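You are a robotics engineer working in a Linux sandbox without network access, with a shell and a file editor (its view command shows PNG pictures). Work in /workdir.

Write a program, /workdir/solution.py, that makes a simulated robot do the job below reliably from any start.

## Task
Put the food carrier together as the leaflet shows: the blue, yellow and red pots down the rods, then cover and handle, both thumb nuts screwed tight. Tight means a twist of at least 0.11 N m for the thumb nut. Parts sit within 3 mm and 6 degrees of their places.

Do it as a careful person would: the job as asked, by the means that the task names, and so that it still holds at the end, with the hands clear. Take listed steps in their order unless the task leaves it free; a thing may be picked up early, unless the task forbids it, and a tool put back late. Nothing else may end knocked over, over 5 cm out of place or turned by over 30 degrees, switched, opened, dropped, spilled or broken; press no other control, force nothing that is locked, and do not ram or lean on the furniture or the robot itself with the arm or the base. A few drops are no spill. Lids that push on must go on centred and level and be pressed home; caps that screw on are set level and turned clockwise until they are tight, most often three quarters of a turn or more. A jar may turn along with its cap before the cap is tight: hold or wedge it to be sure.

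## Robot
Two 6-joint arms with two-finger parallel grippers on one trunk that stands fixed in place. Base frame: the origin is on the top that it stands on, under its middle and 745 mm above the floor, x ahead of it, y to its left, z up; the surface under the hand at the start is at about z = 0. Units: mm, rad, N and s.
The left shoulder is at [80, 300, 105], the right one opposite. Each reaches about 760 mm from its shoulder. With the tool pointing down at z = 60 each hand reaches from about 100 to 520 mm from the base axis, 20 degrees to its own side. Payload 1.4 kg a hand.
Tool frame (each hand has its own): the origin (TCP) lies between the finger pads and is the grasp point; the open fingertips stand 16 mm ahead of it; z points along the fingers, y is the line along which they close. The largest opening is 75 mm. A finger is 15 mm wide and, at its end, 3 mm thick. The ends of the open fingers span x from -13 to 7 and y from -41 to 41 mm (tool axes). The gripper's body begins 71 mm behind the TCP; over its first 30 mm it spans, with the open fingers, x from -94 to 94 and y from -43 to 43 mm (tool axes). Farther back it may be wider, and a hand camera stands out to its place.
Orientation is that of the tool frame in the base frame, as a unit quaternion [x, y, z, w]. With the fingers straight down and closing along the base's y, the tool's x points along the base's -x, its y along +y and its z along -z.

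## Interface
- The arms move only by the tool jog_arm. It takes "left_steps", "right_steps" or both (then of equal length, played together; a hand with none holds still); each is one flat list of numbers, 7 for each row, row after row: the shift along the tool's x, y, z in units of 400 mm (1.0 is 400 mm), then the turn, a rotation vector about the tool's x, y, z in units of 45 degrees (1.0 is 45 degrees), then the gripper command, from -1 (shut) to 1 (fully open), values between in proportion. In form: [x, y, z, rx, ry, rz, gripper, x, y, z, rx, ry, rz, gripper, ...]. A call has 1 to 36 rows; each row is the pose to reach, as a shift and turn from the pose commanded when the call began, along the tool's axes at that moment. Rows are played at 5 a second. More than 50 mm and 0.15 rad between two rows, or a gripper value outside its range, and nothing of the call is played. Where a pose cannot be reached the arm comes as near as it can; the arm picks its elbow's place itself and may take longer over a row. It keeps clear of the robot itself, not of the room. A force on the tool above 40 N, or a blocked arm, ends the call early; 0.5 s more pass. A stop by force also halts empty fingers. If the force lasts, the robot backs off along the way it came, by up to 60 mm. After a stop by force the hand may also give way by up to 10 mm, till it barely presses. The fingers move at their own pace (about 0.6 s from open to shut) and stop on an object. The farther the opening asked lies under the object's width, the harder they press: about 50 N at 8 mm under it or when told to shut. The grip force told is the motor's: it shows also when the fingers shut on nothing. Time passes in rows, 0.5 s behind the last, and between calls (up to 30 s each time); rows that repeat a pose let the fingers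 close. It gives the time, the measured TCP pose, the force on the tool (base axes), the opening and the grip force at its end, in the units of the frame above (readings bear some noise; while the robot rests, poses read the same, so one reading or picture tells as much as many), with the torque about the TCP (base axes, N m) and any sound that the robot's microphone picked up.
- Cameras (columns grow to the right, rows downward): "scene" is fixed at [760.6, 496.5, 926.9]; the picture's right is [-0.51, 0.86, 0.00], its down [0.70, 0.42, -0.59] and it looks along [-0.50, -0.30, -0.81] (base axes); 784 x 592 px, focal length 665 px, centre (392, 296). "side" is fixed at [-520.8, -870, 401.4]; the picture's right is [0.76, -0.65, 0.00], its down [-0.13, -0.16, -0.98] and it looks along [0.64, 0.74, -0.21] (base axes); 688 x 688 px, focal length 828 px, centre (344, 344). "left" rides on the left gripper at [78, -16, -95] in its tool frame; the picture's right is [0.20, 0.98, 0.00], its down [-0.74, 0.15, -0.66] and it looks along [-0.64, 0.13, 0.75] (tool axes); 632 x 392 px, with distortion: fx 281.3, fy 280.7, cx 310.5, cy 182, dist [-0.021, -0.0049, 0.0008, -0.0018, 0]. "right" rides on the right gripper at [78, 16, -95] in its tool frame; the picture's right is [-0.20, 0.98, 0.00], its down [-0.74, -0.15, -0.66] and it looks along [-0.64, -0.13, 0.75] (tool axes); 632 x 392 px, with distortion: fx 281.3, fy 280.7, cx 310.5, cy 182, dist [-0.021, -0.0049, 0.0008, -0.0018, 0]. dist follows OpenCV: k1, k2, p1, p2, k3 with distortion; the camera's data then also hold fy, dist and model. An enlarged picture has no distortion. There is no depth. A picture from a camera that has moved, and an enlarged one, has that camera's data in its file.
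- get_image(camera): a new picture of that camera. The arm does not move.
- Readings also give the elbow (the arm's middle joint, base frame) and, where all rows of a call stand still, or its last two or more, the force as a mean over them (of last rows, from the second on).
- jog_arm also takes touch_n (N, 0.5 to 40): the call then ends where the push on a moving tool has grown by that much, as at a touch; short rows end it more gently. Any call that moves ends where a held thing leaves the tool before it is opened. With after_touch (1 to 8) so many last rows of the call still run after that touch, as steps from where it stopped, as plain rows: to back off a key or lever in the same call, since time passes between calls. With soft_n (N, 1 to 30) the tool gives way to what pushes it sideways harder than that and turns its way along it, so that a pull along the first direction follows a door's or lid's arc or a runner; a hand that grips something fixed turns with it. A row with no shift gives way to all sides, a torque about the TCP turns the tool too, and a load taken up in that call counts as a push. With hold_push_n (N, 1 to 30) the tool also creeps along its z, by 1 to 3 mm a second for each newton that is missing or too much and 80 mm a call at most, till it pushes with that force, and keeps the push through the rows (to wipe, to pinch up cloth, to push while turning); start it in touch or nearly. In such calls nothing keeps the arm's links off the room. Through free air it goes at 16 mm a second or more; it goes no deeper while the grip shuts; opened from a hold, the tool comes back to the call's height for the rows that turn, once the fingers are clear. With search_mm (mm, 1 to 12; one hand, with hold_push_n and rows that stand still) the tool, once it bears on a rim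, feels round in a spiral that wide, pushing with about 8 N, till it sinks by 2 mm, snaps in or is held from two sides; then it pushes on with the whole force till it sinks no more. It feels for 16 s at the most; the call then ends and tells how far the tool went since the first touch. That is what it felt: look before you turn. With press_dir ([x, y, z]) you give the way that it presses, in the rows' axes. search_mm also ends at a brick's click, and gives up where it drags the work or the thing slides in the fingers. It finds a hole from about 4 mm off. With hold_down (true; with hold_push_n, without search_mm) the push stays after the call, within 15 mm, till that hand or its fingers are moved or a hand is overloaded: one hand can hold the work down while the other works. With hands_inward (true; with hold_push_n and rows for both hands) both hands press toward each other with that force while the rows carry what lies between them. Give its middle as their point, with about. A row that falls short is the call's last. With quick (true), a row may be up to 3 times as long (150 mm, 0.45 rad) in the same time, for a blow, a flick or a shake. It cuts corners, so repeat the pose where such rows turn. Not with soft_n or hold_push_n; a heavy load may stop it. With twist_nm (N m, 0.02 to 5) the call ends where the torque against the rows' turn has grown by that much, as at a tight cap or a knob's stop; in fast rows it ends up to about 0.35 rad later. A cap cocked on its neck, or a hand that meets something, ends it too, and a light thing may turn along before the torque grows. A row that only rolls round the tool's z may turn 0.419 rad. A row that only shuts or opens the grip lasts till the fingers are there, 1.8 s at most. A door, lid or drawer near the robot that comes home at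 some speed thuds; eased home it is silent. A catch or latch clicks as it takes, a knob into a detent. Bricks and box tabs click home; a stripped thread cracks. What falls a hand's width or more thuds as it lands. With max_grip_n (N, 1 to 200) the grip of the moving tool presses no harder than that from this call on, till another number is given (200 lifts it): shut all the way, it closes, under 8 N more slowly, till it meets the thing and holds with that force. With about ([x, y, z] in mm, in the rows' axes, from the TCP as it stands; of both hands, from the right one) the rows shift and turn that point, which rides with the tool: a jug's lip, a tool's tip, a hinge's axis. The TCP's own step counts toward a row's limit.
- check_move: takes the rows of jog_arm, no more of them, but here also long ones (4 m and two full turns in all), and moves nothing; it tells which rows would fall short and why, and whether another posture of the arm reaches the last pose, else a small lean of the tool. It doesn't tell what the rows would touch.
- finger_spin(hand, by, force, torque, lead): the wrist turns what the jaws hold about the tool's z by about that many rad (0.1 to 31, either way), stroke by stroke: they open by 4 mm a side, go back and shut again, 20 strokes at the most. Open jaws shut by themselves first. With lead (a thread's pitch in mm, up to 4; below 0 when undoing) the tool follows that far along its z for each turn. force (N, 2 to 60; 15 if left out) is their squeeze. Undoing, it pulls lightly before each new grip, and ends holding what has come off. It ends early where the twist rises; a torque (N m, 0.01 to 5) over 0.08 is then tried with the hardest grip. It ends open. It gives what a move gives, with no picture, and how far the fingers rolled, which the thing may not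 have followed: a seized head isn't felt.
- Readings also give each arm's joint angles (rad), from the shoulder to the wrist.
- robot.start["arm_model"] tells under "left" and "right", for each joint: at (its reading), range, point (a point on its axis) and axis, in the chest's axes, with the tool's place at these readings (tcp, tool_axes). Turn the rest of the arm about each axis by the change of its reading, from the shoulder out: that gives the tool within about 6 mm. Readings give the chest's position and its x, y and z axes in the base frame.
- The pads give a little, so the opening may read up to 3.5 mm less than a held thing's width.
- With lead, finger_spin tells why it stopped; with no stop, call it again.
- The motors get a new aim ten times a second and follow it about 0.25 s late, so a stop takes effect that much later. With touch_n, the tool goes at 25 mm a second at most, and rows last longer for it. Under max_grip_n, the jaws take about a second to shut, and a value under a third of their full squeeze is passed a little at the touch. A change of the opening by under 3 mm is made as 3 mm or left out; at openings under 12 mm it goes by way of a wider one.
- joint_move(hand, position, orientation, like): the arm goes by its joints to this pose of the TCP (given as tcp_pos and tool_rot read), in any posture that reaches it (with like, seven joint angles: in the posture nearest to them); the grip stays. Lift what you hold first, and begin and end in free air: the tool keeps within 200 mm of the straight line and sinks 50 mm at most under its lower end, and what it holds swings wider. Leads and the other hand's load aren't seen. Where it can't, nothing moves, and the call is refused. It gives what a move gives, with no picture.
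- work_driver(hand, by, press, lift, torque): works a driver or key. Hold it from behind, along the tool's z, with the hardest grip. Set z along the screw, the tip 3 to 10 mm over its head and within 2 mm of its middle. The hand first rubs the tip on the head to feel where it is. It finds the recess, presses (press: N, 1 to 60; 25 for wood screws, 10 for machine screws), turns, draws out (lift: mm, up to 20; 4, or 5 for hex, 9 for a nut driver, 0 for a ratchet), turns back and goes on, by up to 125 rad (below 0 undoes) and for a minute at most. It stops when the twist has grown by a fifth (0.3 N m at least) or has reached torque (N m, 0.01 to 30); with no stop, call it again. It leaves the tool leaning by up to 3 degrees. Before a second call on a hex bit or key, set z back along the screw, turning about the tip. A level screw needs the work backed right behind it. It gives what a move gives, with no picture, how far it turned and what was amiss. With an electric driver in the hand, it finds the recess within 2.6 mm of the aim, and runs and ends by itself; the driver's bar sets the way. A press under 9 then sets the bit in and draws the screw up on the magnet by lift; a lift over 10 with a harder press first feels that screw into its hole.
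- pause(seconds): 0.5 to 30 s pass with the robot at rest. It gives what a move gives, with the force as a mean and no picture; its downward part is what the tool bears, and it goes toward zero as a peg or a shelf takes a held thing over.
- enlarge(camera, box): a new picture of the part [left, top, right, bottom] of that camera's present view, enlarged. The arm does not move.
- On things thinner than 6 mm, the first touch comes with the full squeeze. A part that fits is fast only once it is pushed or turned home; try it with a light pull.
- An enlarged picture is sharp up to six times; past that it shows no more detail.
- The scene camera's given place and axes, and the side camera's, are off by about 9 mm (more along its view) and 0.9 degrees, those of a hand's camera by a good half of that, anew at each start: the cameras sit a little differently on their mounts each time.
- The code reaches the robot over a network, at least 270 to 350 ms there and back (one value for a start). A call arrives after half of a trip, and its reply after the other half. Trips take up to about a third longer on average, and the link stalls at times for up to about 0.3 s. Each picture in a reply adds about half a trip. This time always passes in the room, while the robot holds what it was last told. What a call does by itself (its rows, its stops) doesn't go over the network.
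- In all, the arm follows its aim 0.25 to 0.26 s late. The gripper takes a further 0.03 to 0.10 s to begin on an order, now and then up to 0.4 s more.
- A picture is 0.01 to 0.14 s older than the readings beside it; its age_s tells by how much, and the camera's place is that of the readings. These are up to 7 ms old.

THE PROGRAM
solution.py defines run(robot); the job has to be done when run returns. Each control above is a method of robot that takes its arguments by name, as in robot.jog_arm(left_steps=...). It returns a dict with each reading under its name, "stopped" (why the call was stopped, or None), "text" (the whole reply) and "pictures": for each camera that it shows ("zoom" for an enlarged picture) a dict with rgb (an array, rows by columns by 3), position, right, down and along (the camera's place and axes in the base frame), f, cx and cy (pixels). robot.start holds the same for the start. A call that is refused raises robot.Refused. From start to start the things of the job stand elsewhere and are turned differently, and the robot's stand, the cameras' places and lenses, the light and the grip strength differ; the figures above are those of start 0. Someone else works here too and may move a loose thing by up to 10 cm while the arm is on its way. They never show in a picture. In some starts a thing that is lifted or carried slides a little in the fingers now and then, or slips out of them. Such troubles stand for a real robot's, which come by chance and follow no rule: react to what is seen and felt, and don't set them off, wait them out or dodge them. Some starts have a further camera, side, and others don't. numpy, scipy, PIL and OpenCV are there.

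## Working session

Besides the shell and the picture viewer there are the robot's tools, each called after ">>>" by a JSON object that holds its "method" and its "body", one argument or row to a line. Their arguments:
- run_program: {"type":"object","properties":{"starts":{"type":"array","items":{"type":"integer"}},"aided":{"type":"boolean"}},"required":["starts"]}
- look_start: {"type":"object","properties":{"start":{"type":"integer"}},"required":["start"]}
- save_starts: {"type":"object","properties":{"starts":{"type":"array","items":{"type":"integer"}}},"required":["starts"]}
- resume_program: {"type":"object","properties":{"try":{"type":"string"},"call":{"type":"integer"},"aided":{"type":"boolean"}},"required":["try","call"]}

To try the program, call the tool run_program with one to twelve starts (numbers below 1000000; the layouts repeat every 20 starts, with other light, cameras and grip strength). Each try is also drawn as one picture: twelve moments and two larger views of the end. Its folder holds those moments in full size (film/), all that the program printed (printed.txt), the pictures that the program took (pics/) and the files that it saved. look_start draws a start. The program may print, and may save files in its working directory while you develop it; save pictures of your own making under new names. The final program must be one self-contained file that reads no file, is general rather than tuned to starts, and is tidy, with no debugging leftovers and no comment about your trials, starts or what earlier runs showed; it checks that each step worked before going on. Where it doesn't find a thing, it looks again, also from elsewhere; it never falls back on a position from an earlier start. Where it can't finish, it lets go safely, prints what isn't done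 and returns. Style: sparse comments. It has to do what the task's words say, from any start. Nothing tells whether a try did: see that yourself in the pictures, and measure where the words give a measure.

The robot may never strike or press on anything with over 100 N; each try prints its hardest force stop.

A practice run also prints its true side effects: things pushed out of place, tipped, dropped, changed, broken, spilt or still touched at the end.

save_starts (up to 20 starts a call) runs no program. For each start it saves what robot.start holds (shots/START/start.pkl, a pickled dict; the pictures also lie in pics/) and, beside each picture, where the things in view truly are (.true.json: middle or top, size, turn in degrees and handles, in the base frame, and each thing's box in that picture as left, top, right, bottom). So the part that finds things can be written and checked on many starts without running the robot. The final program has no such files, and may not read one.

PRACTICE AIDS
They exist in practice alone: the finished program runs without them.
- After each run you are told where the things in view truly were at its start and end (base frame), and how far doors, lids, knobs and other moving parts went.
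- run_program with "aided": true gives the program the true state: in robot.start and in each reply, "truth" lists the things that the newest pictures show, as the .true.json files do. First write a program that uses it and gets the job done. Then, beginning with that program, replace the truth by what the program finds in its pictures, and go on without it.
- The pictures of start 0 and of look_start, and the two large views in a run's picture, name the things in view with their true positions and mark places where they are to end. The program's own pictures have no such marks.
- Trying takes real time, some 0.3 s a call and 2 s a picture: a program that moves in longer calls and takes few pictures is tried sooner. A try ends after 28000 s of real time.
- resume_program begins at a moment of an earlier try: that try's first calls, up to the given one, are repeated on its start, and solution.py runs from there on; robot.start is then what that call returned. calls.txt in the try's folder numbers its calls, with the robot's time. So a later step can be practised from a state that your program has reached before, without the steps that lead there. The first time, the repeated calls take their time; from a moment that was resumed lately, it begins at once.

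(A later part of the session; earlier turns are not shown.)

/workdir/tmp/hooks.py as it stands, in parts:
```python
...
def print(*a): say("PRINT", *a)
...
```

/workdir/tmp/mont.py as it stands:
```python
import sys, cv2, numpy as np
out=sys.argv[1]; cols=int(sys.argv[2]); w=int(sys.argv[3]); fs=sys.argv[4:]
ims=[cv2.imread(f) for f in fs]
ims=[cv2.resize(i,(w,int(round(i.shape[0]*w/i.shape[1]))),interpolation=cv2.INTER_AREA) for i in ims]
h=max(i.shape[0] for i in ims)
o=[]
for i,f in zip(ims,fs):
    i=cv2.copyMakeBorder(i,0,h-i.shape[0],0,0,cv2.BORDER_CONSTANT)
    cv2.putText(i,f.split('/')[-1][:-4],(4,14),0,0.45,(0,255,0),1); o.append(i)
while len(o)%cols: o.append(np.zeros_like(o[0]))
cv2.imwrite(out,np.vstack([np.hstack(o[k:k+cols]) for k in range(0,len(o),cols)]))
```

```bash
cd /workdir && grep -H TRAYS runs/030_start*/log.txt | sed 's/runs.030_//; s/log.txt//' | cut -c1-230; rm -f tmp/a.png; python3 tmp/mont.py tmp/a.png 2 700 runs/030_start3/o178.jpg runs/030_start3/o155.jpg runs/030_start3/o179.jpg $(ls runs/030_start3/pics/*scene* | head -1)
```

```text
start0/:   12 c14 TRAYS ['(347.3 475.3 0.0 yaw 179.4 tilt 0.0)', '(358.5 -205.7 0.0 yaw -0.5 tilt 0.0)'] [([342.0, 475.0, 6.0], -90.0), ([355.0, -208.0, 6.0], -90.0)] [('blue pot', '2.24', '0 err [ 0.9  0.1 -0.5]'), ('yellow pot',
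start1/:   12 c14 TRAYS ['(347.5 540.9 0.0 yaw 0.6 tilt 0.0)', '(356.1 -148.0 0.0 yaw -0.6 tilt 0.0)'] [([343.0, 532.0, 6.0], -88.0), ([355.0, -158.0, 6.0], -90.0)] [('blue pot', '2.11', '0 err [-0.7  8.9 -0.5]'), ('yellow pot', '
start10/:   88 c46 TRAYS ['(355.3 -206.3 0.0 yaw 0.3 tilt 0.0)', '(351.1 462.5 0.0 yaw -0.4 tilt 0.0)'] [([355.0, 462.0, 6.0], -90.0), ([355.0, -208.0, 6.0], -90.0)] [('blue pot', '2.78', '0 err [-2.  -1.6 -1. ]'), ('yellow pot', 
start13/:   12 c14 TRAYS ['(343.9 -208.7 0.0 yaw -0.6 tilt 0.0)', '(351.3 458.8 0.0 yaw 179.4 tilt 0.0)'] [([355.0, 462.0, 6.0], -90.0), ([355.0, -208.0, 6.0], -90.0)] [('blue pot', '2.40', 'rr [-12.8  -3.1  -0.5]'), ('yellow pot'
start14/:   12 c14 TRAYS ['(336.0 -199.8 0.0 yaw -0.7 tilt 0.0)'] [([334.0, 467.0, 6.0], -91.0), ([355.0, -208.0, 6.0], -90.0)] [('blue pot', '2.72', 'rr [-21.4   6.3  -0.6]'), ('yellow pot', '0.67', 'rr [-13.3   5.8  -0.5]'), ('r
start15/:   25 c17 TRAYS ['(351.1 435.7 0.0 yaw 177.4 tilt 0.0)', '(361.2 -268.9 0.0 yaw 90.2 tilt 0.0)'] [([355.0, -258.0, 6.0], -90.0), ([345.0, 440.0, 6.0], -92.0)] [('blue pot', '2.21', '0 err [-0.1 -0.7 -0.6]'), ('yellow pot'
start16/:   12 c15 TRAYS ['(349.4 -203.5 0.0 yaw -0.4 tilt 0.0)', '(349.6 466.7 0.0 yaw -0.2 tilt 0.0)'] [([355.0, 462.0, 6.0], -90.0), ([355.0, -208.0, 6.0], -90.0)] [('blue pot', '2.19', '0 err [-7.8  2.5 -0.6]'), ('yellow pot',
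start17/:   12 c14 TRAYS ['(370.2 -203.4 0.0 yaw -0.4 tilt 0.0)', '(374.0 466.9 0.0 yaw 179.5 tilt 0.0)'] [([355.0, 462.0, 6.0], -90.0), ([355.0, -208.0, 6.0], -90.0)] [('blue pot', '2.32', '0 err [13.4  2.7 -0.5]'), ('yellow pot'
start18/:   26 c17 TRAYS ['(360.3 -212.0 0.0 yaw -0.0 tilt 0.0)', '(364.8 466.3 0.0 yaw -0.8 tilt 0.0)'] [([352.0, -221.0, 6.0], -90.0), ([355.0, 462.0, 6.0], -90.0)] [('blue pot', '2.08', '0 err [ 6.3  8.7 -0.5]'), ('yellow pot',
start19/:   12 c14 TRAYS ['(361.3 472.7 0.0 yaw -0.8 tilt 0.0)', '(355.3 -195.4 0.0 yaw -0.9 tilt 0.0)'] [([355.0, 462.0, 6.0], -90.0), ([355.0, -208.0, 6.0], -90.0)] [('blue pot', '2.27', '0 err [-2.  10.8 -0.5]'), ('yellow pot',
start3/:   28 c17 TRAYS ['(368.0 456.1 0.0 yaw -0.9 tilt 0.0)', '(367.8 -219.0 0.0 yaw 90.3 tilt 0.0)'] [([355.0, -208.0, 6.0], -90.0), ([355.0, 462.0, 6.0], -90.0)] [('blue pot', '2.18', '0 err [ 6.5 -2.1 -0.6]'), ('yellow pot', 
start5/:   12 c14 TRAYS ['(363.8 -212.1 0.0 yaw -0.3 tilt 0.0)', '(348.9 462.8 0.0 yaw 177.7 tilt 0.0)'] [([342.0, 469.0, 6.0], -92.0), ([355.0, -208.0, 6.0], -90.0)] [('blue pot', '2.08', '0 err [ 6.5 -6.9 -0.5]'), ('yellow pot',Traceback (most recent call last):
  File "/workdir/tmp/mont.py", line 4, in <module>
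    ims=[cv2.resize(i,(w,int(round(i.shape[0]*w/i.shape[1]))),interpolation=cv2.INTER_AREA) for i in ims]
                                   ^^^^^^^
AttributeError: 'NoneType' object has no attribute 'shape'
```

View /workdir/tmp/a.png

```text
The path /workdir/tmp/a.png does not exist. Please provide a valid path.
```

```bash
cd /workdir && ls runs/030_start3/pics | head -30; rm -f tmp/a.png; python3 tmp/mont.py tmp/a.png 2 800 runs/030_start3/o178.jpg runs/030_start3/o179.jpg $(ls runs/030_start3/pics/017*.png | head -1) $(ls runs/030_start14/pics/014*.png | head -1)
```

```text
000_left.json
000_left.png
000_right.json
000_right.png
000_scene.json
000_scene.png
000_side.json
000_side.png
007_zoom.json
007_zoom.png
008_zoom.json
008_zoom.png
010_zoom.json
010_zoom.png
011_zoom.json
011_zoom.png
012_zoom.json
012_zoom.png
013_zoom.json
013_zoom.png
014_zoom.json
014_zoom.png
015_zoom.json
015_zoom.png
016_zoom.json
016_zoom.png
019_zoom.json
019_zoom.png
020_zoom.json
020_zoom.pngls: cannot access 'runs/030_start3/pics/017*.png': No such file or directory
```

View /workdir/tmp/a.png

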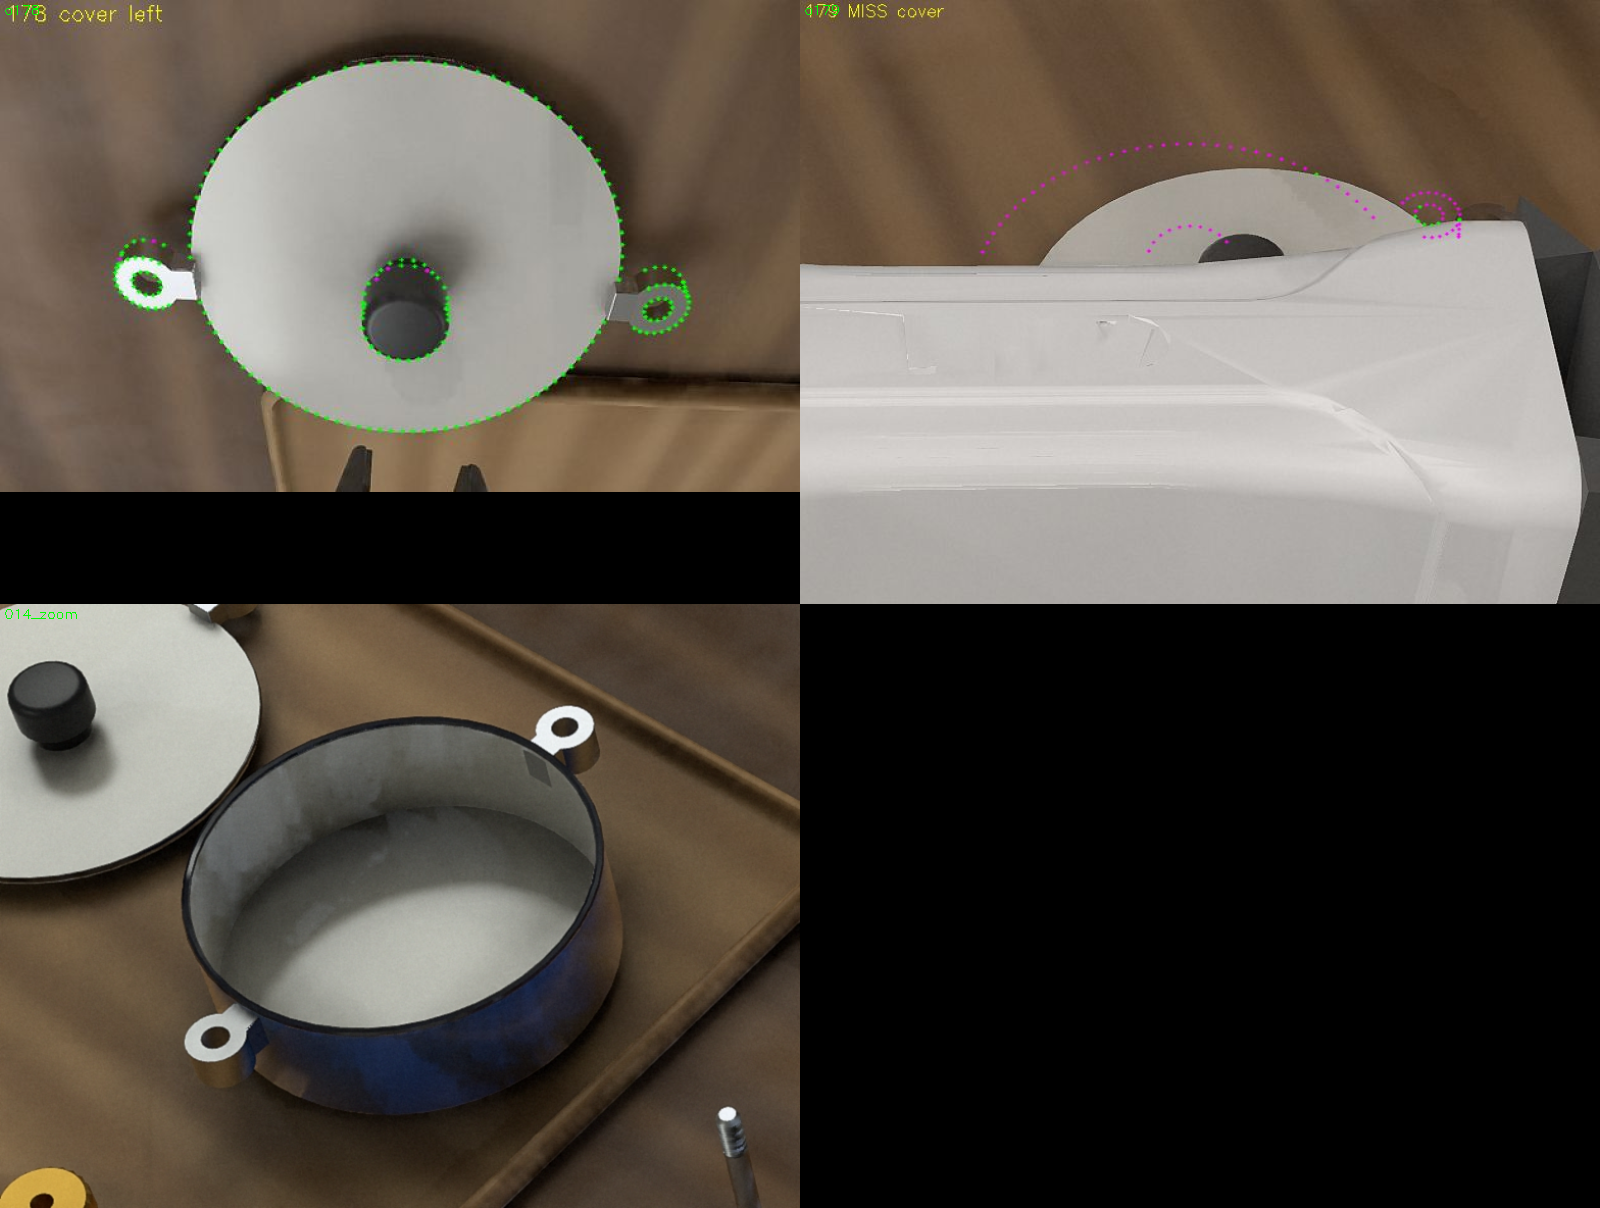

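```bash
cd /workdir && grep -E "turn |along|SCREWER|TIGHT" runs/030_start17/log.txt | cut -c1-150 | awk '/SCREWER/{n++} n>=2' | sed -n '18,200p' | sed 's/ F \[.*\] / /; s/true \[/true [/' | cut -c7-120
```

```text
c577 turn right 120 of 1050 twist 0.064 height 3.51 24.6 frame 388.0 163.0 90.5
c580 along -0.2 of 0.0 yaw 90.6 true [91.0, -90.0] 0.4s
c581 turn right 120 of 962 twist 0.038 height 3.25 23.0 frame 388.2 162.9 90.6
c584 along -0.3 of 0.0 yaw 91.0 true [91.0, -89.0] 0.4s
c585 turn right 120 of 869 twist 0.098 height 2.90 24.3 frame 388.5 162.8 91.0
c588 along -0.2 of 0.0 yaw 91.2 true [91.0, -89.0] 0.4s
c589 turn right 121 of 745 twist 0.015 height 2.64 24.6 frame 388.7 162.9 91.2
c592 along -0.3 of 0.0 yaw 91.5 true [92.0, -88.0] 0.4s
c595 turn right 120 of 651 twist 0.082 height 2.24 23.4 frame 388.9 162.7 91.5
c598 along -0.2 of 0.0 yaw 91.8 true [92.0, -88.0] 0.5s
c599 turn right 121 of 508 twist -0.008 height 1.96 24.3 frame 389.0 162.5 91.8
c602 along -0.1 of 0.0 yaw 91.9 true [92.0, -88.0] 0.5s
c605 turn right 113 of 404 twist 0.303 height 1.70 23.4 frame 389.0 162.4 91.9
c607 along 23.2 of 113.5 yaw 68.7 true [69.0, -111.0] 9.4s
c610 along -1.5 of 0.0 yaw 70.3 true [70.0, -110.0] 1.2s
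c613 turn right 16 of 17 twist 0.130 height 1.22 24.6 frame 378.8 172.6 70.3
c615 along -0.1 of 16.4 yaw 70.3 true [70.0, -110.0] 1.6s
c616 turn right 12 of 12 twist 0.027 height 1.12 24.6 frame 379.1 172.8 70.3
c618 along -0.2 of 12.1 yaw 70.5 true [70.0, -110.0] 1.3s
c619 turn right 19 of 20 twist 0.056 height 1.04 24.6 frame 379.4 173.0 70.5
c621 along -0.1 of 19.4 yaw 70.6 true [70.0, -110.0] 1.7s
c622 turn right 20 of 20 twist 0.038 height 0.97 24.6 frame 379.5 173.3 70.6
c624 along 0.2 of 20.2 yaw 70.4 true [70.0, -110.0] 1.7s
c625 turn right 20 of 20 twist 0.069 height 0.88 24.6 frame 379.7 173.3 70.4
c627 along 0.2 of 20.2 yaw 70.2 true [70.0, -110.0] 1.7s
c628 turn right 20 of 20 twist 0.082 height 0.76 24.6 frame 379.7 173.3 70.2
c630 along -0.1 of 20.3 yaw 70.3 true [70.0, -110.0] 1.6s
c633 along 0.2 of 0.0 yaw 70.0 true [69.0, -110.0] 0.3s
c634 turn right 20 of 20 twist 0.049 height 0.55 23.2 frame 379.4 173.1 70.0
c636 along -0.3 of 19.8 yaw 70.3 true [70.0, -110.0] 1.6s
c637 turn right 20 of 20 twist 0.083 height 0.47 23.0 frame 379.5 173.1 70.3
c639 along 0.1 of 19.8 yaw 70.2 true [69.0, -110.0] 1.6s
c640 turn right 19 of 20 twist 0.056 height 0.41 23.0 frame 379.5 173.2 70.2
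c642 along -0.0 of 19.1 yaw 70.2 true [69.0, -110.0] 1.6s
c643 turn right 20 of 20 twist 0.019 height 0.35 23.0 frame 379.5 173.2 70.2
c645 along 0.0 of 20.0 yaw 70.2 true [69.0, -111.0] 1.5s
c646 turn right 20 of 20 twist -0.007 height 0.28 23.0 frame 379.7 173.2 70.2
c648 along -0.0 of 19.8 yaw 70.2 true [69.0, -111.0] 1.6s
c649 turn right 20 of 20 twist 0.020 height 0.14 23.0 frame 379.7 173.1 70.2
c651 along 0.2 of 20.3 yaw 70.0 true [69.0, -110.0] 1.7s
c654 along 0.0 of 0.0 yaw 70.0 true [69.0, -110.0] 0.3s
c656 turn right 20 of 20 twist 0.081 height -0.05 24.6 frame 379.4 173.0 70.0
c658 along -0.1 of 19.8 yaw 70.1 true [70.0, -110.0] 1.7s
c659 turn right 20 of 20 twist -0.018 height -0.12 24.6 frame 379.6 173.0 70.1
c661 along 0.2 of 19.9 yaw 69.9 true [69.0, -110.0] 1.6s
c662 turn right 20 of 20 twist 0.082 height -0.19 24.5 frame 379.6 173.1 69.9
c664 along -0.2 of 19.9 yaw 70.1 true [69.0, -111.0] 1.7s
c665 turn right 20 of 20 twist 0.026 height -0.26 24.3 frame 379.6 173.0 70.1
c667 along 0.3 of 20.0 yaw 69.8 true [69.0, -111.0] 1.8s
c668 turn right 20 of 20 twist -0.026 height -0.33 24.3 frame 379.6 172.9 69.8
c670 along 0.0 of 20.4 yaw 69.8 true [69.0, -111.0] 2.0s
c671 turn right 20 of 20 twist -0.027 height -0.42 24.3 frame 379.7 172.9 69.8
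c673 along 0.3 of 20.4 yaw 69.5 true [69.0, -111.0] 1.9s
c676 along -0.1 of 0.0 yaw 69.6 true [69.0, -111.0] 0.4s
c679 turn right 20 of 20 twist 0.113 height -0.54 25.0 frame 379.6 172.9 69.6
c681 along -0.2 of 19.7 yaw 69.8 true [69.0, -111.0] 1.9s
c682 turn right 14 of 15 twist 0.037 height -0.61 25.0 frame 379.7 172.9 69.8
c684 along -0.1 of 14.2 yaw 69.8 true [69.0, -111.0] 1.5s
c685 turn right 20 of 20 twist 0.031 height -0.64 25.0 frame 379.6 172.8 69.8
c687 along 0.0 of 20.0 yaw 69.8 true [69.0, -111.0] 1.9s
c688 turn right 20 of 20 twist 0.127 height -0.71 25.0 frame 379.5 172.9 69.8
c690 along 0.2 of 19.9 yaw 69.6 true [69.0, -111.0] 2.4s
c691 turn right 13 of 13 twist -0.086 height -0.78 24.8 frame 379.6 172.8 69.6
c693 along 0.3 of 13.0 yaw 69.3 true [69.0, -111.0] 1.5s
c694 turn right 20 of 20 twist 0.018 height -0.82 24.8 frame 379.5 172.4 69.3
c696 along 0.1 of 20.2 yaw 69.2 true [69.0, -111.0] 2.1s
c697 turn right 13 of 20 twist 0.000 height -0.91 25.0 frame 379.5 172.4 69.2
c699 along 0.1 of 13.2 yaw 69.1 true [69.0, -111.0] 1.5s
c702 along 0.1 of 0.0 yaw 68.9 true [68.0, -111.0] 0.4s
c705 turn right 20 of 20 twist 0.045 height -1.01 23.4 frame 379.1 172.3 68.9
c707 along -0.1 of 19.9 yaw 69.1 true [69.0, -111.0] 1.8s
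c708 turn right 20 of 20 twist 0.053 height -1.06 23.4 frame 379.3 172.4 69.1
c710 along -0.0 of 19.9 yaw 69.1 true [68.0, -111.0] 1.7s
c711 turn right 20 of 20 twist 0.018 height -1.13 23.4 frame 379.2 172.4 69.1
c713 along 0.2 of 20.0 yaw 68.9 true [68.0, -111.0] 1.9s
c714 turn right 20 of 20 twist -0.021 height -1.20 23.4 frame 379.2 172.4 68.9
c716 along 0.5 of 20.0 yaw 68.5 true [68.0, -112.0] 1.9s
c717 turn right 20 of 20 twist 0.016 height -1.27 23.4 frame 379.0 172.3 68.5
c719 along 0.8 of 20.0 yaw 67.6 true [67.0, -113.0] 1.8s
c720 turn right 20 of 20 twist 0.036 height -1.34 23.4 frame 378.0 172.2 67.6
c722 along 3.2 of 19.6 yaw 64.4 true [64.0, -116.0] 2.2s
c725 along -0.2 of 0.0 yaw 64.6 true [64.0, -116.0] 0.5s
c728 turn right 19 of 20 twist 0.210 height -1.41 24.6 frame 375.6 173.5 64.6
c730 along 0.9 of 19.0 yaw 63.7 true [63.0, -117.0] 1.8s
c731 turn right 5 of 6 twist 0.217 height -1.44 24.6 frame 375.8 172.9 63.7
c733 along 0.4 of 4.7 yaw 63.3 true [63.0, -117.0] 0.8s
c734 turn right 4 of 6 twist 0.283 height -1.46 24.6 frame 375.6 172.8 63.3
c736 along 0.3 of 4.5 yaw 63.0 true [62.0, -117.0] 0.8s
c737 turn right 5 of 6 twist 0.226 height -1.47 24.6 frame 375.5 172.6 63.0
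c739 along 1.2 of 4.8 yaw 61.8 true [61.0, -118.0] 0.8s
c740 turn right 5 of 6 twist 0.166 height -1.48 24.6 frame 375.5 172.5 61.8
c742 along 1.0 of 4.7 yaw 60.8 true [60.0, -120.0] 0.8s
c743 turn right 5 of 6 twist 0.168 height -1.50 24.6 frame 375.3 172.1 60.8
c745 along 1.8 of 5.2 yaw 59.1 true [58.0, -121.0] 0.7s
c746 turn right 5 of 6 twist 0.215 height -1.51 24.6 frame 374.9 171.3 59.1
c748 along 1.7 of 4.8 yaw 57.4 true [57.0, -123.0] 0.8s
c748 TIGHT second thumb nut went 10.81 twist 0.219 frame (374.1 171.2 0.1 yaw 57.4 tilt 0.1)
c751 along 0.9 of 0.0 yaw 56.5 true [57.0, -123.0] 0.2s
c751 SCREWER first thumb nut left 15 [49.  4.]
c755 along -0.0 of 0.0 yaw 56.5 true [57.0, -123.0] 0.4s
c758 along 0.1 of 0.0 yaw 56.4 true [57.0, -123.0] 0.3s
c761 turn left 17 of 17 twist 0.044 height 0.45 24.3 frame 374.6 170.5 56.4
c763 along 0.3 of 16.7 yaw 56.2 true [57.0, -123.0] 1.7s
c764 turn left 20 of 20 twist 0.033 height 0.41 24.3 frame 374.6 170.8 56.2
c766 along -0.0 of 19.8 yaw 56.2 true [57.0, -123.0] 1.8s
c769 along -0.1 of 0.0 yaw 56.3 true [57.0, -123.0] 0.3s
c770 turn left 20 of 20 twist 0.046 height 0.26 23.4 frame 374.6 170.5 56.3
c772 along -0.1 of 19.8 yaw 56.4 true [57.0, -123.0] 1.9s
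c773 turn left 19 of 20 twist 0.049 height 0.20 23.4 frame 374.8 170.6 56.4
c775 along 0.1 of 19.3 yaw 56.3 true [57.0, -123.0] 1.8s
c778 along -0.2 of 0.0 yaw 56.5 true [57.0, -123.0] 0.3s
c779 turn left 20 of 20 twist 0.089 height 0.12 23.4 frame 374.5 170.6 56.5
c781 along -0.0 of 19.5 yaw 56.5 true [57.0, -123.0] 1.7s
c782 turn left 18 of 19 twist 0.098 height 0.05 23.4 frame 374.9 170.7 56.5
c784 along 0.2 of 18.3 yaw 56.3 true [56.0, -123.0] 1.7s
c787 along -0.0 of 0.0 yaw 56.4 true [56.0, -123.0] 0.3s
c788 turn left 17 of 17 twist 0.029 height -0.03 24.2 frame 374.5 170.6 56.4
c790 along -0.2 of 16.6 yaw 56.6 true [56.0, -123.0] 1.5s
c791 turn left 19 of 20 twist 0.121 height -0.10 24.2 frame 374.9 170.5 56.6
c793 along 0.5 of 19.4 yaw 56.1 true [56.0, -123.0] 1.6s
c796 along -0.2 of 0.0 yaw 56.3 true [56.0, -123.0] 0.3s
c797 turn left 13 of 14 twist 0.080 height -0.18 24.6 frame 374.4 170.4 56.3
c799 along 0.2 of 13.1 yaw 56.1 true [56.0, -124.0] 1.2s
c800 turn left 19 of 20 twist -0.001 height -0.24 24.6 frame 375.2 170.5 56.1
c802 along 0.7 of 19.3 yaw 55.4 true [56.0, -124.0] 1.6s
c803 turn left 12 of 20 twist 0.061 height -0.28 24.6 frame 375.1 171.1 55.4
c805 along 0.1 of 12.1 yaw 55.3 true [56.0, -124.0] 1.2s
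c808 along -0.2 of 0.0 yaw 55.5 true [56.0, -124.0] 0.4s
c810 turn left 19 of 20 twist 0.097 height -0.33 24.6 frame 374.8 170.8 55.5
c812 along 0.5 of 19.4 yaw 55.0 true [55.0, -125.0] 1.7s
c813 turn left 17 of 17 twist 0.132 height -0.37 24.6 frame 376.0 171.0 55.0
c815 along 0.1 of 17.0 yaw 54.9 true [55.0, -125.0] 1.6s
c818 along -0.1 of 0.0 yaw 54.9 true [55.0, -125.0] 0.4s
c820 turn left 11 of 12 twist 0.140 height -0.42 24.6 frame 375.8 171.0 54.9
c822 along 0.3 of 11.2 yaw 54.7 true [55.0, -125.0] 1.1s
c823 turn left 10 of 11 twist 0.047 height -0.47 24.6 frame 376.3 171.1 54.7
c825 along 0.2 of 10.0 yaw 54.5 true [55.0, -125.0] 1.0s
c826 turn left 19 of 20 twist 0.039 height -0.49 24.6 frame 376.1 171.4 54.5
c828 along 0.1 of 19.4 yaw 54.4 true [55.0, -125.0] 1.5s
c831 along -0.2 of 0.0 yaw 54.6 true [55.0, -125.0] 0.2s
c832 turn left 19 of 20 twist 0.096 height -0.55 24.5 frame 375.8 170.8 54.6
c834 along 0.1 of 19.4 yaw 54.5 true [55.0, -125.0] 1.6s
c835 turn left 17 of 17 twist 0.034 height -0.59 24.5 frame 376.4 171.4 54.5
c837 along 0.3 of 16.8 yaw 54.2 true [55.0, -125.0] 1.4s
c840 along -0.2 of 0.0 yaw 54.4 true [55.0, -125.0] 0.2s
c841 turn left 19 of 20 twist 0.072 height -0.64 23.4 frame 375.9 171.3 54.4
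c843 along -0.5 of 19.3 yaw 54.9 true [55.0, -125.0] 1.6s
c844 turn left 19 of 20 twist 0.072 height -0.67 23.4 frame 376.3 171.6 54.9
c846 along 0.8 of 19.4 yaw 54.1 true [55.0, -125.0] 1.7s
c849 along -0.3 of 0.0 yaw 54.3 true [55.0, -125.0] 0.3s
c851 turn left 19 of 20 twist 0.055 height -0.73 23.7 frame 376.1 171.8 54.3
c853 along 0.1 of 19.3 yaw 54.2 true [54.0, -126.0] 1.6s
c854 turn left 19 of 20 twist 0.111 height -0.80 23.5 frame 376.6 171.6 54.2
c856 along 0.4 of 19.0 yaw 53.8 true [54.0, -126.0] 1.5s
c859 along -0.2 of 0.0 yaw 54.0 true [54.0, -126.0] 0.2s
c860 turn left 14 of 15 twist 0.141 height -0.87 24.2 frame 376.3 171.7 54.0
c862 along 0.0 of 14.4 yaw 54.0 true [54.0, -126.0] 1.4s
c863 turn left 9 of 10 twist 0.107 height -0.91 24.2 frame 376.7 171.9 54.0
c865 along 0.2 of 9.5 yaw 53.7 true [54.0, -126.0] 1.1s
c866 turn left 15 of 16 twist 0.206 height -0.91 24.2 frame 376.8 172.0 53.7
c868 along 0.4 of 14.8 yaw 53.3 true [54.0, -126.0] 1.5s
c869 turn left 5 of 6 twist 0.165 height -0.94 24.2 frame 376.9 172.3 53.3
c871 along -0.1 of 4.6 yaw 53.4 true [54.0, -126.0] 0.7s
c874 along -0.2 of 0.0 yaw 53.6 true [54.0, -126.0] 0.2s
c875 turn left 6 of 7 twist 0.109 height -0.95 24.3 frame 376.7 171.7 53.6
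c877 along 0.3 of 5.6 yaw 53.3 true [54.0, -127.0] 0.8s
c878 turn left 14 of 15 twist 0.122 height -0.97 24.3 frame 376.5 171.2 53.3
c880 along 0.5 of 14.4 yaw 52.8 true [53.0, -127.0] 1.3s
c881 turn left 12 of 13 twist 0.231 height -1.03 24.3 frame 377.4 171.8 52.8
c883 along 0.1 of 12.4 yaw 52.7 true [53.0, -127.0] 1.0s
c884 turn left 4 of 6 twist 0.096 height -1.04 24.3 frame 377.4 172.0 52.7
c886 along 0.8 of 4.5 yaw 51.8 true [53.0, -127.0] 0.8s
c889 along -0.6 of 0.0 yaw 52.4 true [53.0, -127.0] 0.3s
c891 turn left 16 of 17 twist 0.173 height -1.06 24.8 frame 377.2 171.8 52.4
c893 along 0.3 of 16.2 yaw 52.1 true [52.0, -128.0] 1.3s
c894 turn left 4 of 6 twist 0.238 height -1.11 24.8 frame 377.7 172.0 52.1
c896 along 0.4 of 4.2 yaw 51.7 true [52.0, -128.0] 0.6s
c897 turn left 5 of 6 twist 0.194 height -1.10 24.8 frame 377.9 172.1 51.7
c899 along 0.6 of 4.6 yaw 51.1 true [52.0, -129.0] 0.7s
c900 turn left 5 of 6 twist 0.150 height -1.11 24.8 frame 377.7 172.3 51.1
c902 along 0.1 of 4.6 yaw 51.0 true [51.0, -129.0] 0.7s
c903 turn left 8 of 9 twist 0.198 height -1.11 24.8 frame 378.0 172.1 51.0
c905 along 6.0 of 8.0 yaw 45.0 true [44.0, -136.0] 0.9s
```

```bash
cd /workdir && cat > tmp/along.py <<'E'
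import sys,re,glob
run=sys.argv[1]; thr=float(sys.argv[2]) if len(sys.argv)>2 else 2.5
for d in sorted(glob.glob(f'runs/{run}_start*')):
    out=[];last=None;turn=''
    for l in open(d+'/log.txt'):
        if 'SCREWER' in l: out.append('| '+' '.join(l.split()[3:4]+l.split()[6:]))
        if ' turn ' in l:
            m=re.search(r'(c\d+) turn \w+ (\S+) of \S+ twist (\S+) height (\S+) F \[(.*?)\]',l); turn='%s %s° tw%s h%s F[%s]'%(m[1],m[2],m[3][:-1],m[4],' '.join(m[5].split()))
        m=re.search(r'along (\S+) of (\S+) yaw (\S+)',l)
        if m and abs(float(m[1]))>thr: out.append(f'\n      {m[1]}/{m[2]} after {turn}')
    print(d[-8:],' '.join(out))
E
python3 tmp/along.py 030 3
```

```text
0_start0 | first left 30 [ 35. -95.] | second right 50 [105. 25.] | first left 35 [ 31. -94.] 
      14.5/18.5 after c870 19° tw0.19 h-0.32 F[5.3 -3.3 0.9] | second right 40 [108. -17.] 
      3.1/3.9 after c888 4° tw0.33 h-0.89 F[0.7 -0.2 -0.3] | first left 40 [ 8. -92.] 
      3.7/16.6 after c905 17° tw0.24 h-0.45 F[-0.1 -1.3 -2.]
0_start1 | first left 40 [ 34. -76.] | second right 50 [98. 8.] | first left 30 [ 2. -78.] 
      4.4/4.6 after c815 5° tw0.29 h-0.87 F[-0.1 -1.3 -0.7] | second right 50 [111. -9.] 
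      4.8/4.0 after c830 4° tw0.30 h-1.16 F[4.6 2.5 1.2] | first left 35 [ -8. -78.] 
      17.8/19.9 after c847 20° tw0.27 h-0.86 F[3.7 -3.8 -0.4]
_start10 | first left 30 [ 32. -108.] | second left 25 [ -3. -43.] | first left 25 [ 29. -106.] | second left 25 [ -8. -53.] 
      8.5/19.3 after c1023 19° tw0.28 h-1.59 F[-5.6 1.5 -0.1] | first left 30 [ 34. -101.] 
      3.1/3.5 after c1037 4° tw0.38 h-1.03 F[1.5 -2.3 0.5]
_start13 | first left 35 [ 21. -79.] | second right 50 [111. -4.] 
      3.3/19.8 after c634 20° tw0.12 h-0.29 F[-1.4 -3.4 -1.5] 
      4.0/17.4 after c679 17° tw0.43 h-0.86 F[-1.4 -3. -1.1] | first left 40 [ 15. -80.] 
      4.2/3.9 after c798 4° tw0.21 h-0.76 F[2.3 0.9 0.5] | second right 50 [117. -8.] 
      3.9/4.6 after c813 5° tw0.31 h-0.80 F[-4.4 -3.6 -3.4] | first left 35 [ 1. -79.]
_start14 | first left 30 [ 1. -79.] | second right 50 [110. -10.] | first left 40 [ 1. -79.] 
      4.2/18.3 after c756 18° tw0.26 h-0.56 F[-0.2 -1.1 -0.4] | second right 50 [112. -13.] 
      6.2/17.5 after c774 17° tw0.25 h-1.03 F[1.9 1.6 1.5] | first left 35 [-15. -80.] 
      4.1/4.3 after c800 4° tw0.34 h-0.79 F[-0.2 -0.9 -0.5]
_start15 
_start16 | first left 30 [ 22. -78.] | second right 50 [104. 4.] | first left 35 [ 22. -78.] 
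      13.2/19.5 after c747 20° tw0.35 h-0.34 F[0.6 -3.8 0.7] | second right 45 [111. -9.] 
      5.3/17.5 after c765 18° tw0.30 h-0.50 F[0.4 -0.7 1.4] | first left 35 [ 2. -78.] 
      5.1/4.8 after c779 5° tw0.27 h-0.36 F[2.3 -2. -2.1]
_start17 | first left 40 [ 14. -81.] | second right 50 [110. -10.] 
      23.2/113.5 after c605 113° tw0.30 h1.70 F[-4.2 6.1 7.1] 
      3.2/19.6 after c720 20° tw0.03 h-1.34 F[0.8 6.6 4.] | first left 15 [49. 4.] 
      6.0/8.0 after c903 8° tw0.19 h-1.11 F[0.4 -3. -0.5] | second right 50 [118. -2.] 
      5.0/6.7 after c920 7° tw0.26 h-1.40 F[4.4 2.1 2.4] | first left 15 [42. -3.] 
      8.0/18.7 after c938 19° tw0.26 h-1.16 F[-2.6 -2.7 -2.]
_start18 | first left 35 [ 30. -85.] | second right 50 [106. 6.] 
      6.5/5.5 after c773 5° tw0.20 h-0.82 F[1. -2.2 4.] | first left 25 [ -1. -81.] 
      11.7/19.5 after c886 20° tw0.15 h-0.64 F[-0.5 -2.1 0.3] | second right 40 [110. -10.] 
      3.3/4.3 after c901 4° tw0.48 h-1.04 F[7.8 2.9 5.1] | first left 30 [-10. -85.] 
      4.3/4.5 after c915 5° tw0.31 h-0.63 F[1.8 -2.8 0.]
_start19 | first left 40 [ -2. -82.] | second right 50 [113. -7.] | first left 15 [ 30. -60.] 
      3.4/4.3 after c821 4° tw0.16 h-0.48 F[-1.5 -1.8 0.5] 
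      5.3/5.5 after c824 5° tw0.21 h-0.49 F[-0.4 -2.2 0.] | second right 50 [118. -2.] 
      3.8/4.7 after c838 5° tw0.18 h-0.71 F[-2. -0.8 -2.4] | first left 15 [ 24. -16.] 
      3.2/4.1 after c852 4° tw0.25 h-0.62 F[1.7 -3.7 0.7]
0_start3 
0_start5 | first left 25 [ 22. -13.] | second left 40 [ 28. -97.] | first left 25 [ 21. -19.] 
      3.4/4.2 after c981 4° tw0.29 h-0.80 F[0.6 -1.9 2.5] | second left 30 [ 31. -99.] 
      3.3/3.5 after c994 3° tw0.26 h-0.85 F[-0.5 0.6 -1.8] | first left 20 [ 5. -35.] 
      7.4/16.2 after c1011 16° tw0.25 h-0.89 F[0.2 -2.9 0.]
```

```bash
cd /workdir && cat > tmp/prof.py <<'E'
import sys,re,glob,numpy as np
import matplotlib; matplotlib.use('Agg'); import matplotlib.pyplot as plt
run=sys.argv[1]
fig,ax=plt.subplots(2,2,figsize=(16,9))
for d in sorted(glob.glob(f'runs/{run}_start*')):
    seq={'first':[], 'second':[]};nut=None;pend=None
    for l in open(d+'/log.txt'):
        if 'SCREWER' in l: nut=l.split()[3]
        m=re.search(r' turn \w+ (\S+) of \S+ twist (\S+) height (\S+)',l)
        if m: seq[nut].append([float(m[1]),float(m[2]),0.0]); continue
        m=re.search(r'along (\S+) of (\S+) yaw',l)
        if m and float(m[2])>0: seq[nut][-1][2]=float(m[1])
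    for k,n in enumerate(seq):
        a=np.array(seq[n])
        if not len(a): continue
        x=np.cumsum(a[:,0]-a[:,2]); tot=x[-1]; x-=tot
        big=a[:,0]>9
        ax[k,0].plot(x[big],a[big,1],'.-',lw=.5,label=f'{d[-7:]} {tot:.0f}'); ax[k,0].plot(x[~big],a[~big,1],'k+')
        ax[k,1].plot(x,np.cumsum(a[:,2]),'.-',lw=.5)
for k in range(2):
    for j in range(2): ax[k,j].set_xlim(-500,10); ax[k,j].grid()
    ax[k,0].legend(fontsize=8)
plt.tight_layout(); plt.savefig('tmp/a.png',dpi=90)
E
python3 tmp/prof.py 030
```

```text
Traceback (most recent call last):
  File "/workdir/tmp/prof.py", line 2, in <module>
    import matplotlib; matplotlib.use('Agg'); import matplotlib.pyplot as plt
    ^^^^^^^^^^^^^^^^^
ModuleNotFoundError: No module named 'matplotlib'
```

View /workdir/tmp/a.png

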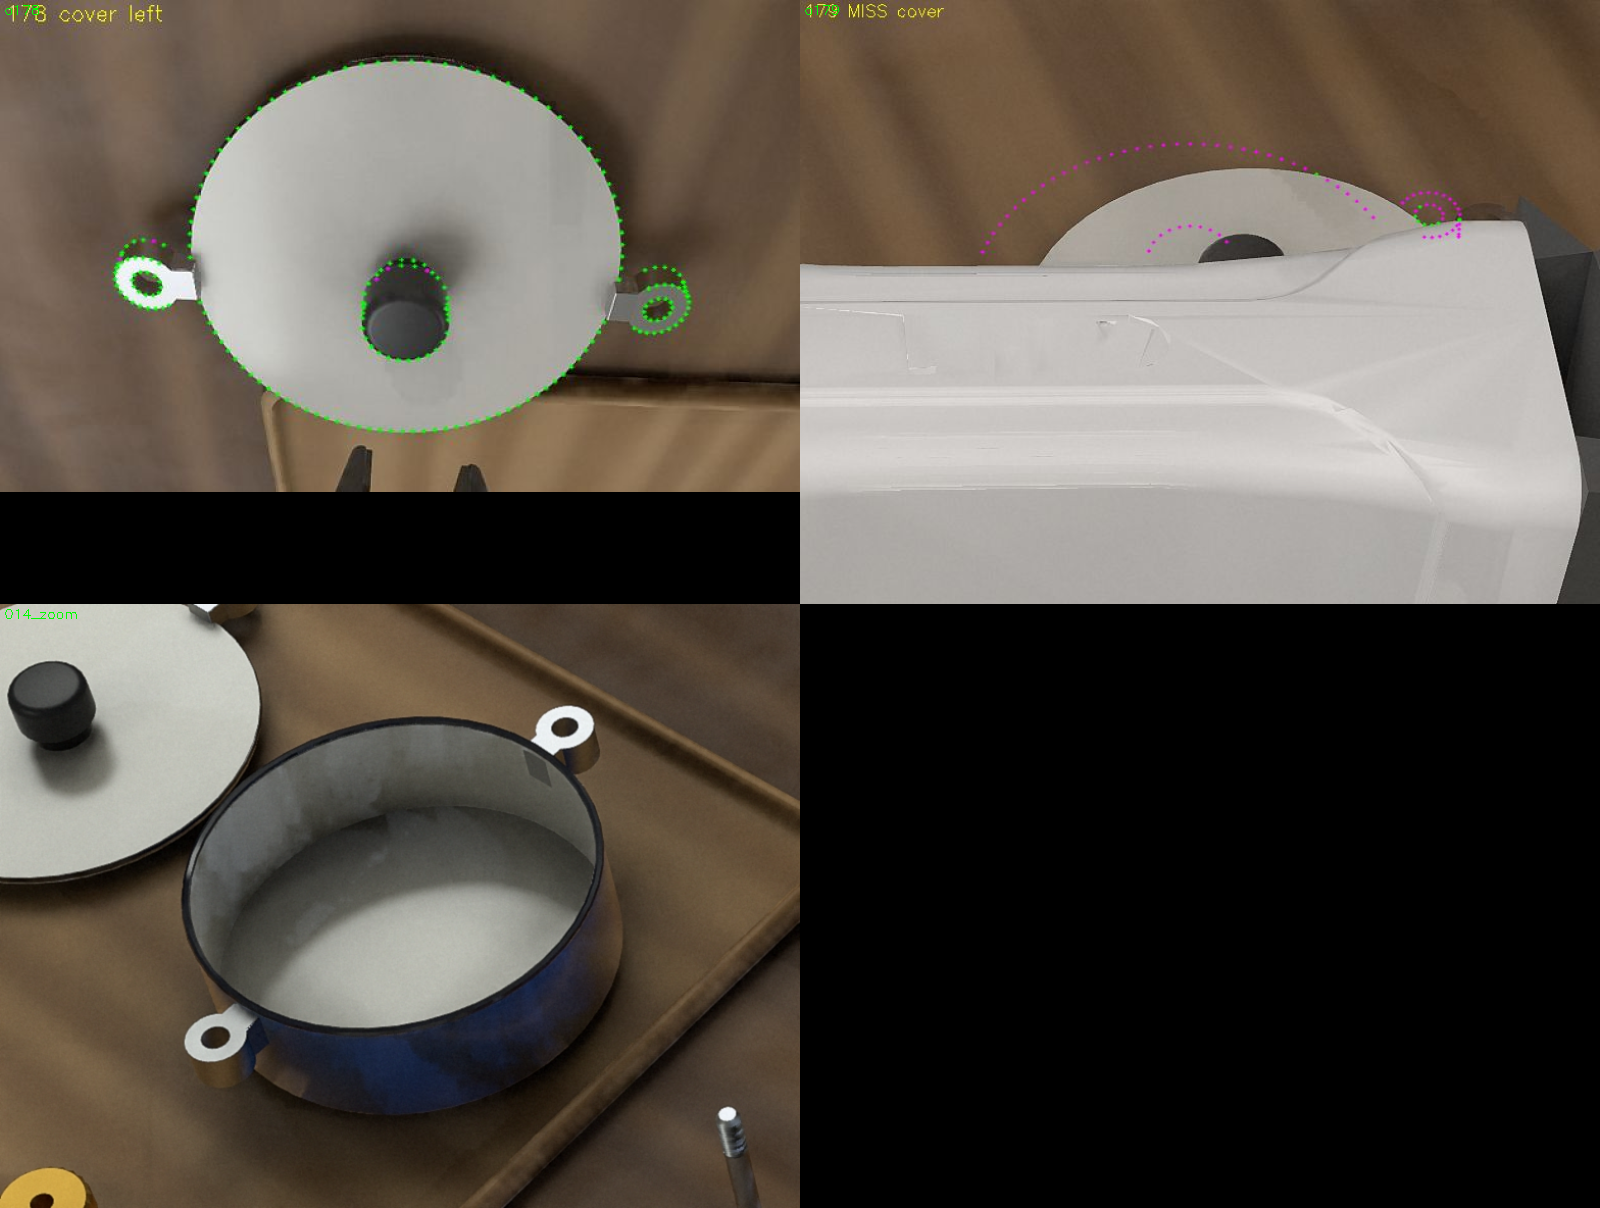

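```bash
cd /workdir && cat > tmp/prof.py <<'E'
import sys,re,glob,numpy as np
run=sys.argv[1]
allp={'first':[], 'second':[]}
for d in sorted(glob.glob(f'runs/{run}_start*')):
    seq={'first':[], 'second':[]};nut=None
    for l in open(d+'/log.txt'):
        if 'SCREWER' in l: nut=l.split()[3]
        m=re.search(r' turn \w+ (\S+) of \S+ twist (\S+) height (\S+)',l)
        if m: seq[nut].append([float(m[1]),float(m[2]),0.0]); continue
        m=re.search(r'along (\S+) of (\S+) yaw',l)
        if m and float(m[2])>0: seq[nut][-1][2]=float(m[1])
    for n in seq:
        a=np.array(seq[n])
        if not len(a): continue
        x=np.cumsum(a[:,0]-a[:,2]); tot=x[-1]; x-=tot
        allp[n]+=list(zip(x,a[:,1],a[:,0],a[:,2]))
        if len(sys.argv)>2: print(d[-7:],n,'%.0f'%tot,' '.join('%.0f:%02.0f%s'%(-xx,100*t,'/%.0f'%al if al>1 else '') for xx,(an,t,al) in zip(x,a) if xx>-130))
for n,p in allp.items():
    p=np.array(p); print(n)
    for lo,hi in zip([-2500,-600,-400,-300,-200,-150,-100,-70,-45,-25,-10,-3],[-600,-400,-300,-200,-150,-100,-70,-45,-25,-10,-3,9]):
        s=(p[:,0]>lo)&(p[:,0]<=hi)
        print('  %5d..%4d n%3d twist %.3f sd %.3f  along/step %.2f'%(lo,hi,s.sum(),p[s,1].mean(),p[s,1].std(),p[s,3].mean()))
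E
python3 tmp/prof.py 030 v
```

```text
_start0 first 2142 118:13 107:10 92:16 85:16 80:20 75:16 68:11 55:12/1 44:17 40:16 33:14 23:02 18:20/14 13:10 -0:24/4
_start0 second 2265 112:04 92:11 77:11 62:15 54:07 36:15 28:25 23:17 19:21 15:18 10:23 6:20 4:22/1 1:26 -0:34/3
_start1 first 2176 117:11 102:01 82:11 68:09 50:01 30:-0 11:17 9:27/2 8:29/4 2:-2 -0:27/18
_start1 second 2233 118:08 104:09 85:10 68:09 50:06 32:14 22:07 5:24/2 2:18/2 -1:20/1 -0:31/5
start10 first 2198 111:10 95:10 78:13 67:19 63:16 56:14 47:14 39:12 26:13 15:13 4:22 1:31 1:43/2 -0:39/3
start10 second 2259 116:09 99:10 83:11 70:17 65:19 60:08 44:27 41:20 37:23 34:28 30:24 26:29 24:29/2 20:35 16:18 10:04 -0:28/8
start13 first 2368 117:06 96:01 78:07 62:05 42:11 27:02 8:18 6:34/2 6:21/4 1:17 -0:22/3
start13 second 2240 125:-8 105:07 85:-1 69:04 49:06 29:11 14:04 1:43/4 -0:31/4
start14 first 2117 127:16 120:16 113:05 94:11 80:08 62:02 43:06 30:26/4 26:34 23:28 18:08 -0:38/1 -0:34/4
start14 second 2266 116:16 109:10 93:09 77:14 68:15 61:15 53:01 34:21 31:22 28:18/1 25:19 22:15/2 17:26/3 11:01 -0:25/6
start16 first 2194 117:14 106:10 89:02 69:08 50:14 40:11 26:01 7:06 -0:36/13 -0:28/5
start16 second 2327 127:07 107:-2 87:12 73:04 53:01 35:16 29:14 22:19/1 20:20/1 17:29/1 13:05 -0:31/5
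start17 first 2241 123:11 109:14 101:11 86:21 81:16 75:11 62:12 50:23 47:10 31:17 27:24 23:19 18:15 16:20/6 11:06 -0:27/8
start17 second 2280 122:05 102:02 83:-2 64:02 47:04/3 29:21 24:22 20:28 17:23/1 13:17 9:17/2 6:22/2 2:15 -0:26/5
start18 first 2210 127:10 111:07 93:12 81:06 62:07 43:12 31:12 19:18 14:17 9:08 1:16/12 -0:32/4
start18 second 2288 125:08 110:12 98:06 78:05 59:05 40:05 22:16 16:14/1 5:24 1:19/1 -1:16/3 1:20/6 -0:48/3
start19 first 2170 116:11 102:10 88:10 73:15 64:15 56:18 53:13 44:06 24:20 19:07 1:28 0:16/3 1:21/5 -0:25/3
start19 second 2269 126:04 105:16 99:06 79:07 60:09 43:13 31:07 13:22/1 9:20 7:17/2 5:16/2 1:20/3 -0:18/4
_start5 first 2218 115:08 98:15 89:06 71:18 67:09 49:15 42:19 37:11 22:18 17:22 14:36 14:29/3 9:10 -0:25/7
_start5 second 2267 117:04 97:03 79:14 68:11 54:10 37:02 19:19 15:17 12:26 8:23 5:26 2:19 -0:19/1 -0:27/3
first
  -2500..-600 n181 twist 0.032 sd 0.037  along/step 0.00
   -600..-400 n 54 twist 0.044 sd 0.035  along/step 0.01
   -400..-300 n 48 twist 0.057 sd 0.040  along/step 0.06
   -300..-200 n 57 twist 0.069 sd 0.043  along/step 0.06
   -200..-150 n 33 twist 0.088 sd 0.037  along/step 0.04
   -150..-100 n 31 twist 0.090 sd 0.040  along/step 0.12
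   -100.. -70 n 22 twist 0.118 sd 0.052  along/step 0.22
    -70.. -45 n 21 twist 0.117 sd 0.052  along/step 0.30
    -45.. -25 n 20 twist 0.132 sd 0.083  along/step 0.45
    -25.. -10 n 19 twist 0.171 sd 0.083  along/step 1.33
    -10..  -3 n  9 twist 0.195 sd 0.095  along/step 1.41
     -3..   9 n 20 twist 0.264 sd 0.098  along/step 4.91
second
  -2500..-600 n183 twist 0.041 sd 0.052  along/step 0.13
   -600..-400 n 79 twist 0.049 sd 0.046  along/step 0.06
   -400..-300 n 54 twist 0.050 sd 0.049  along/step 0.01
   -300..-200 n 54 twist 0.056 sd 0.042  along/step 0.25
   -200..-150 n 27 twist 0.036 sd 0.046  along/step 0.17
   -150..-100 n 27 twist 0.062 sd 0.047  along/step 0.02
   -100.. -70 n 17 twist 0.078 sd 0.047  along/step 0.21
    -70.. -45 n 19 twist 0.086 sd 0.054  along/step 0.49
    -45.. -25 n 20 twist 0.177 sd 0.075  along/step 0.39
    -25.. -10 n 28 twist 0.183 sd 0.082  along/step 0.85
    -10..  -3 n 11 twist 0.209 sd 0.032  along/step 1.35
     -3..   9 n 21 twist 0.256 sd 0.084  along/step 3.40
```

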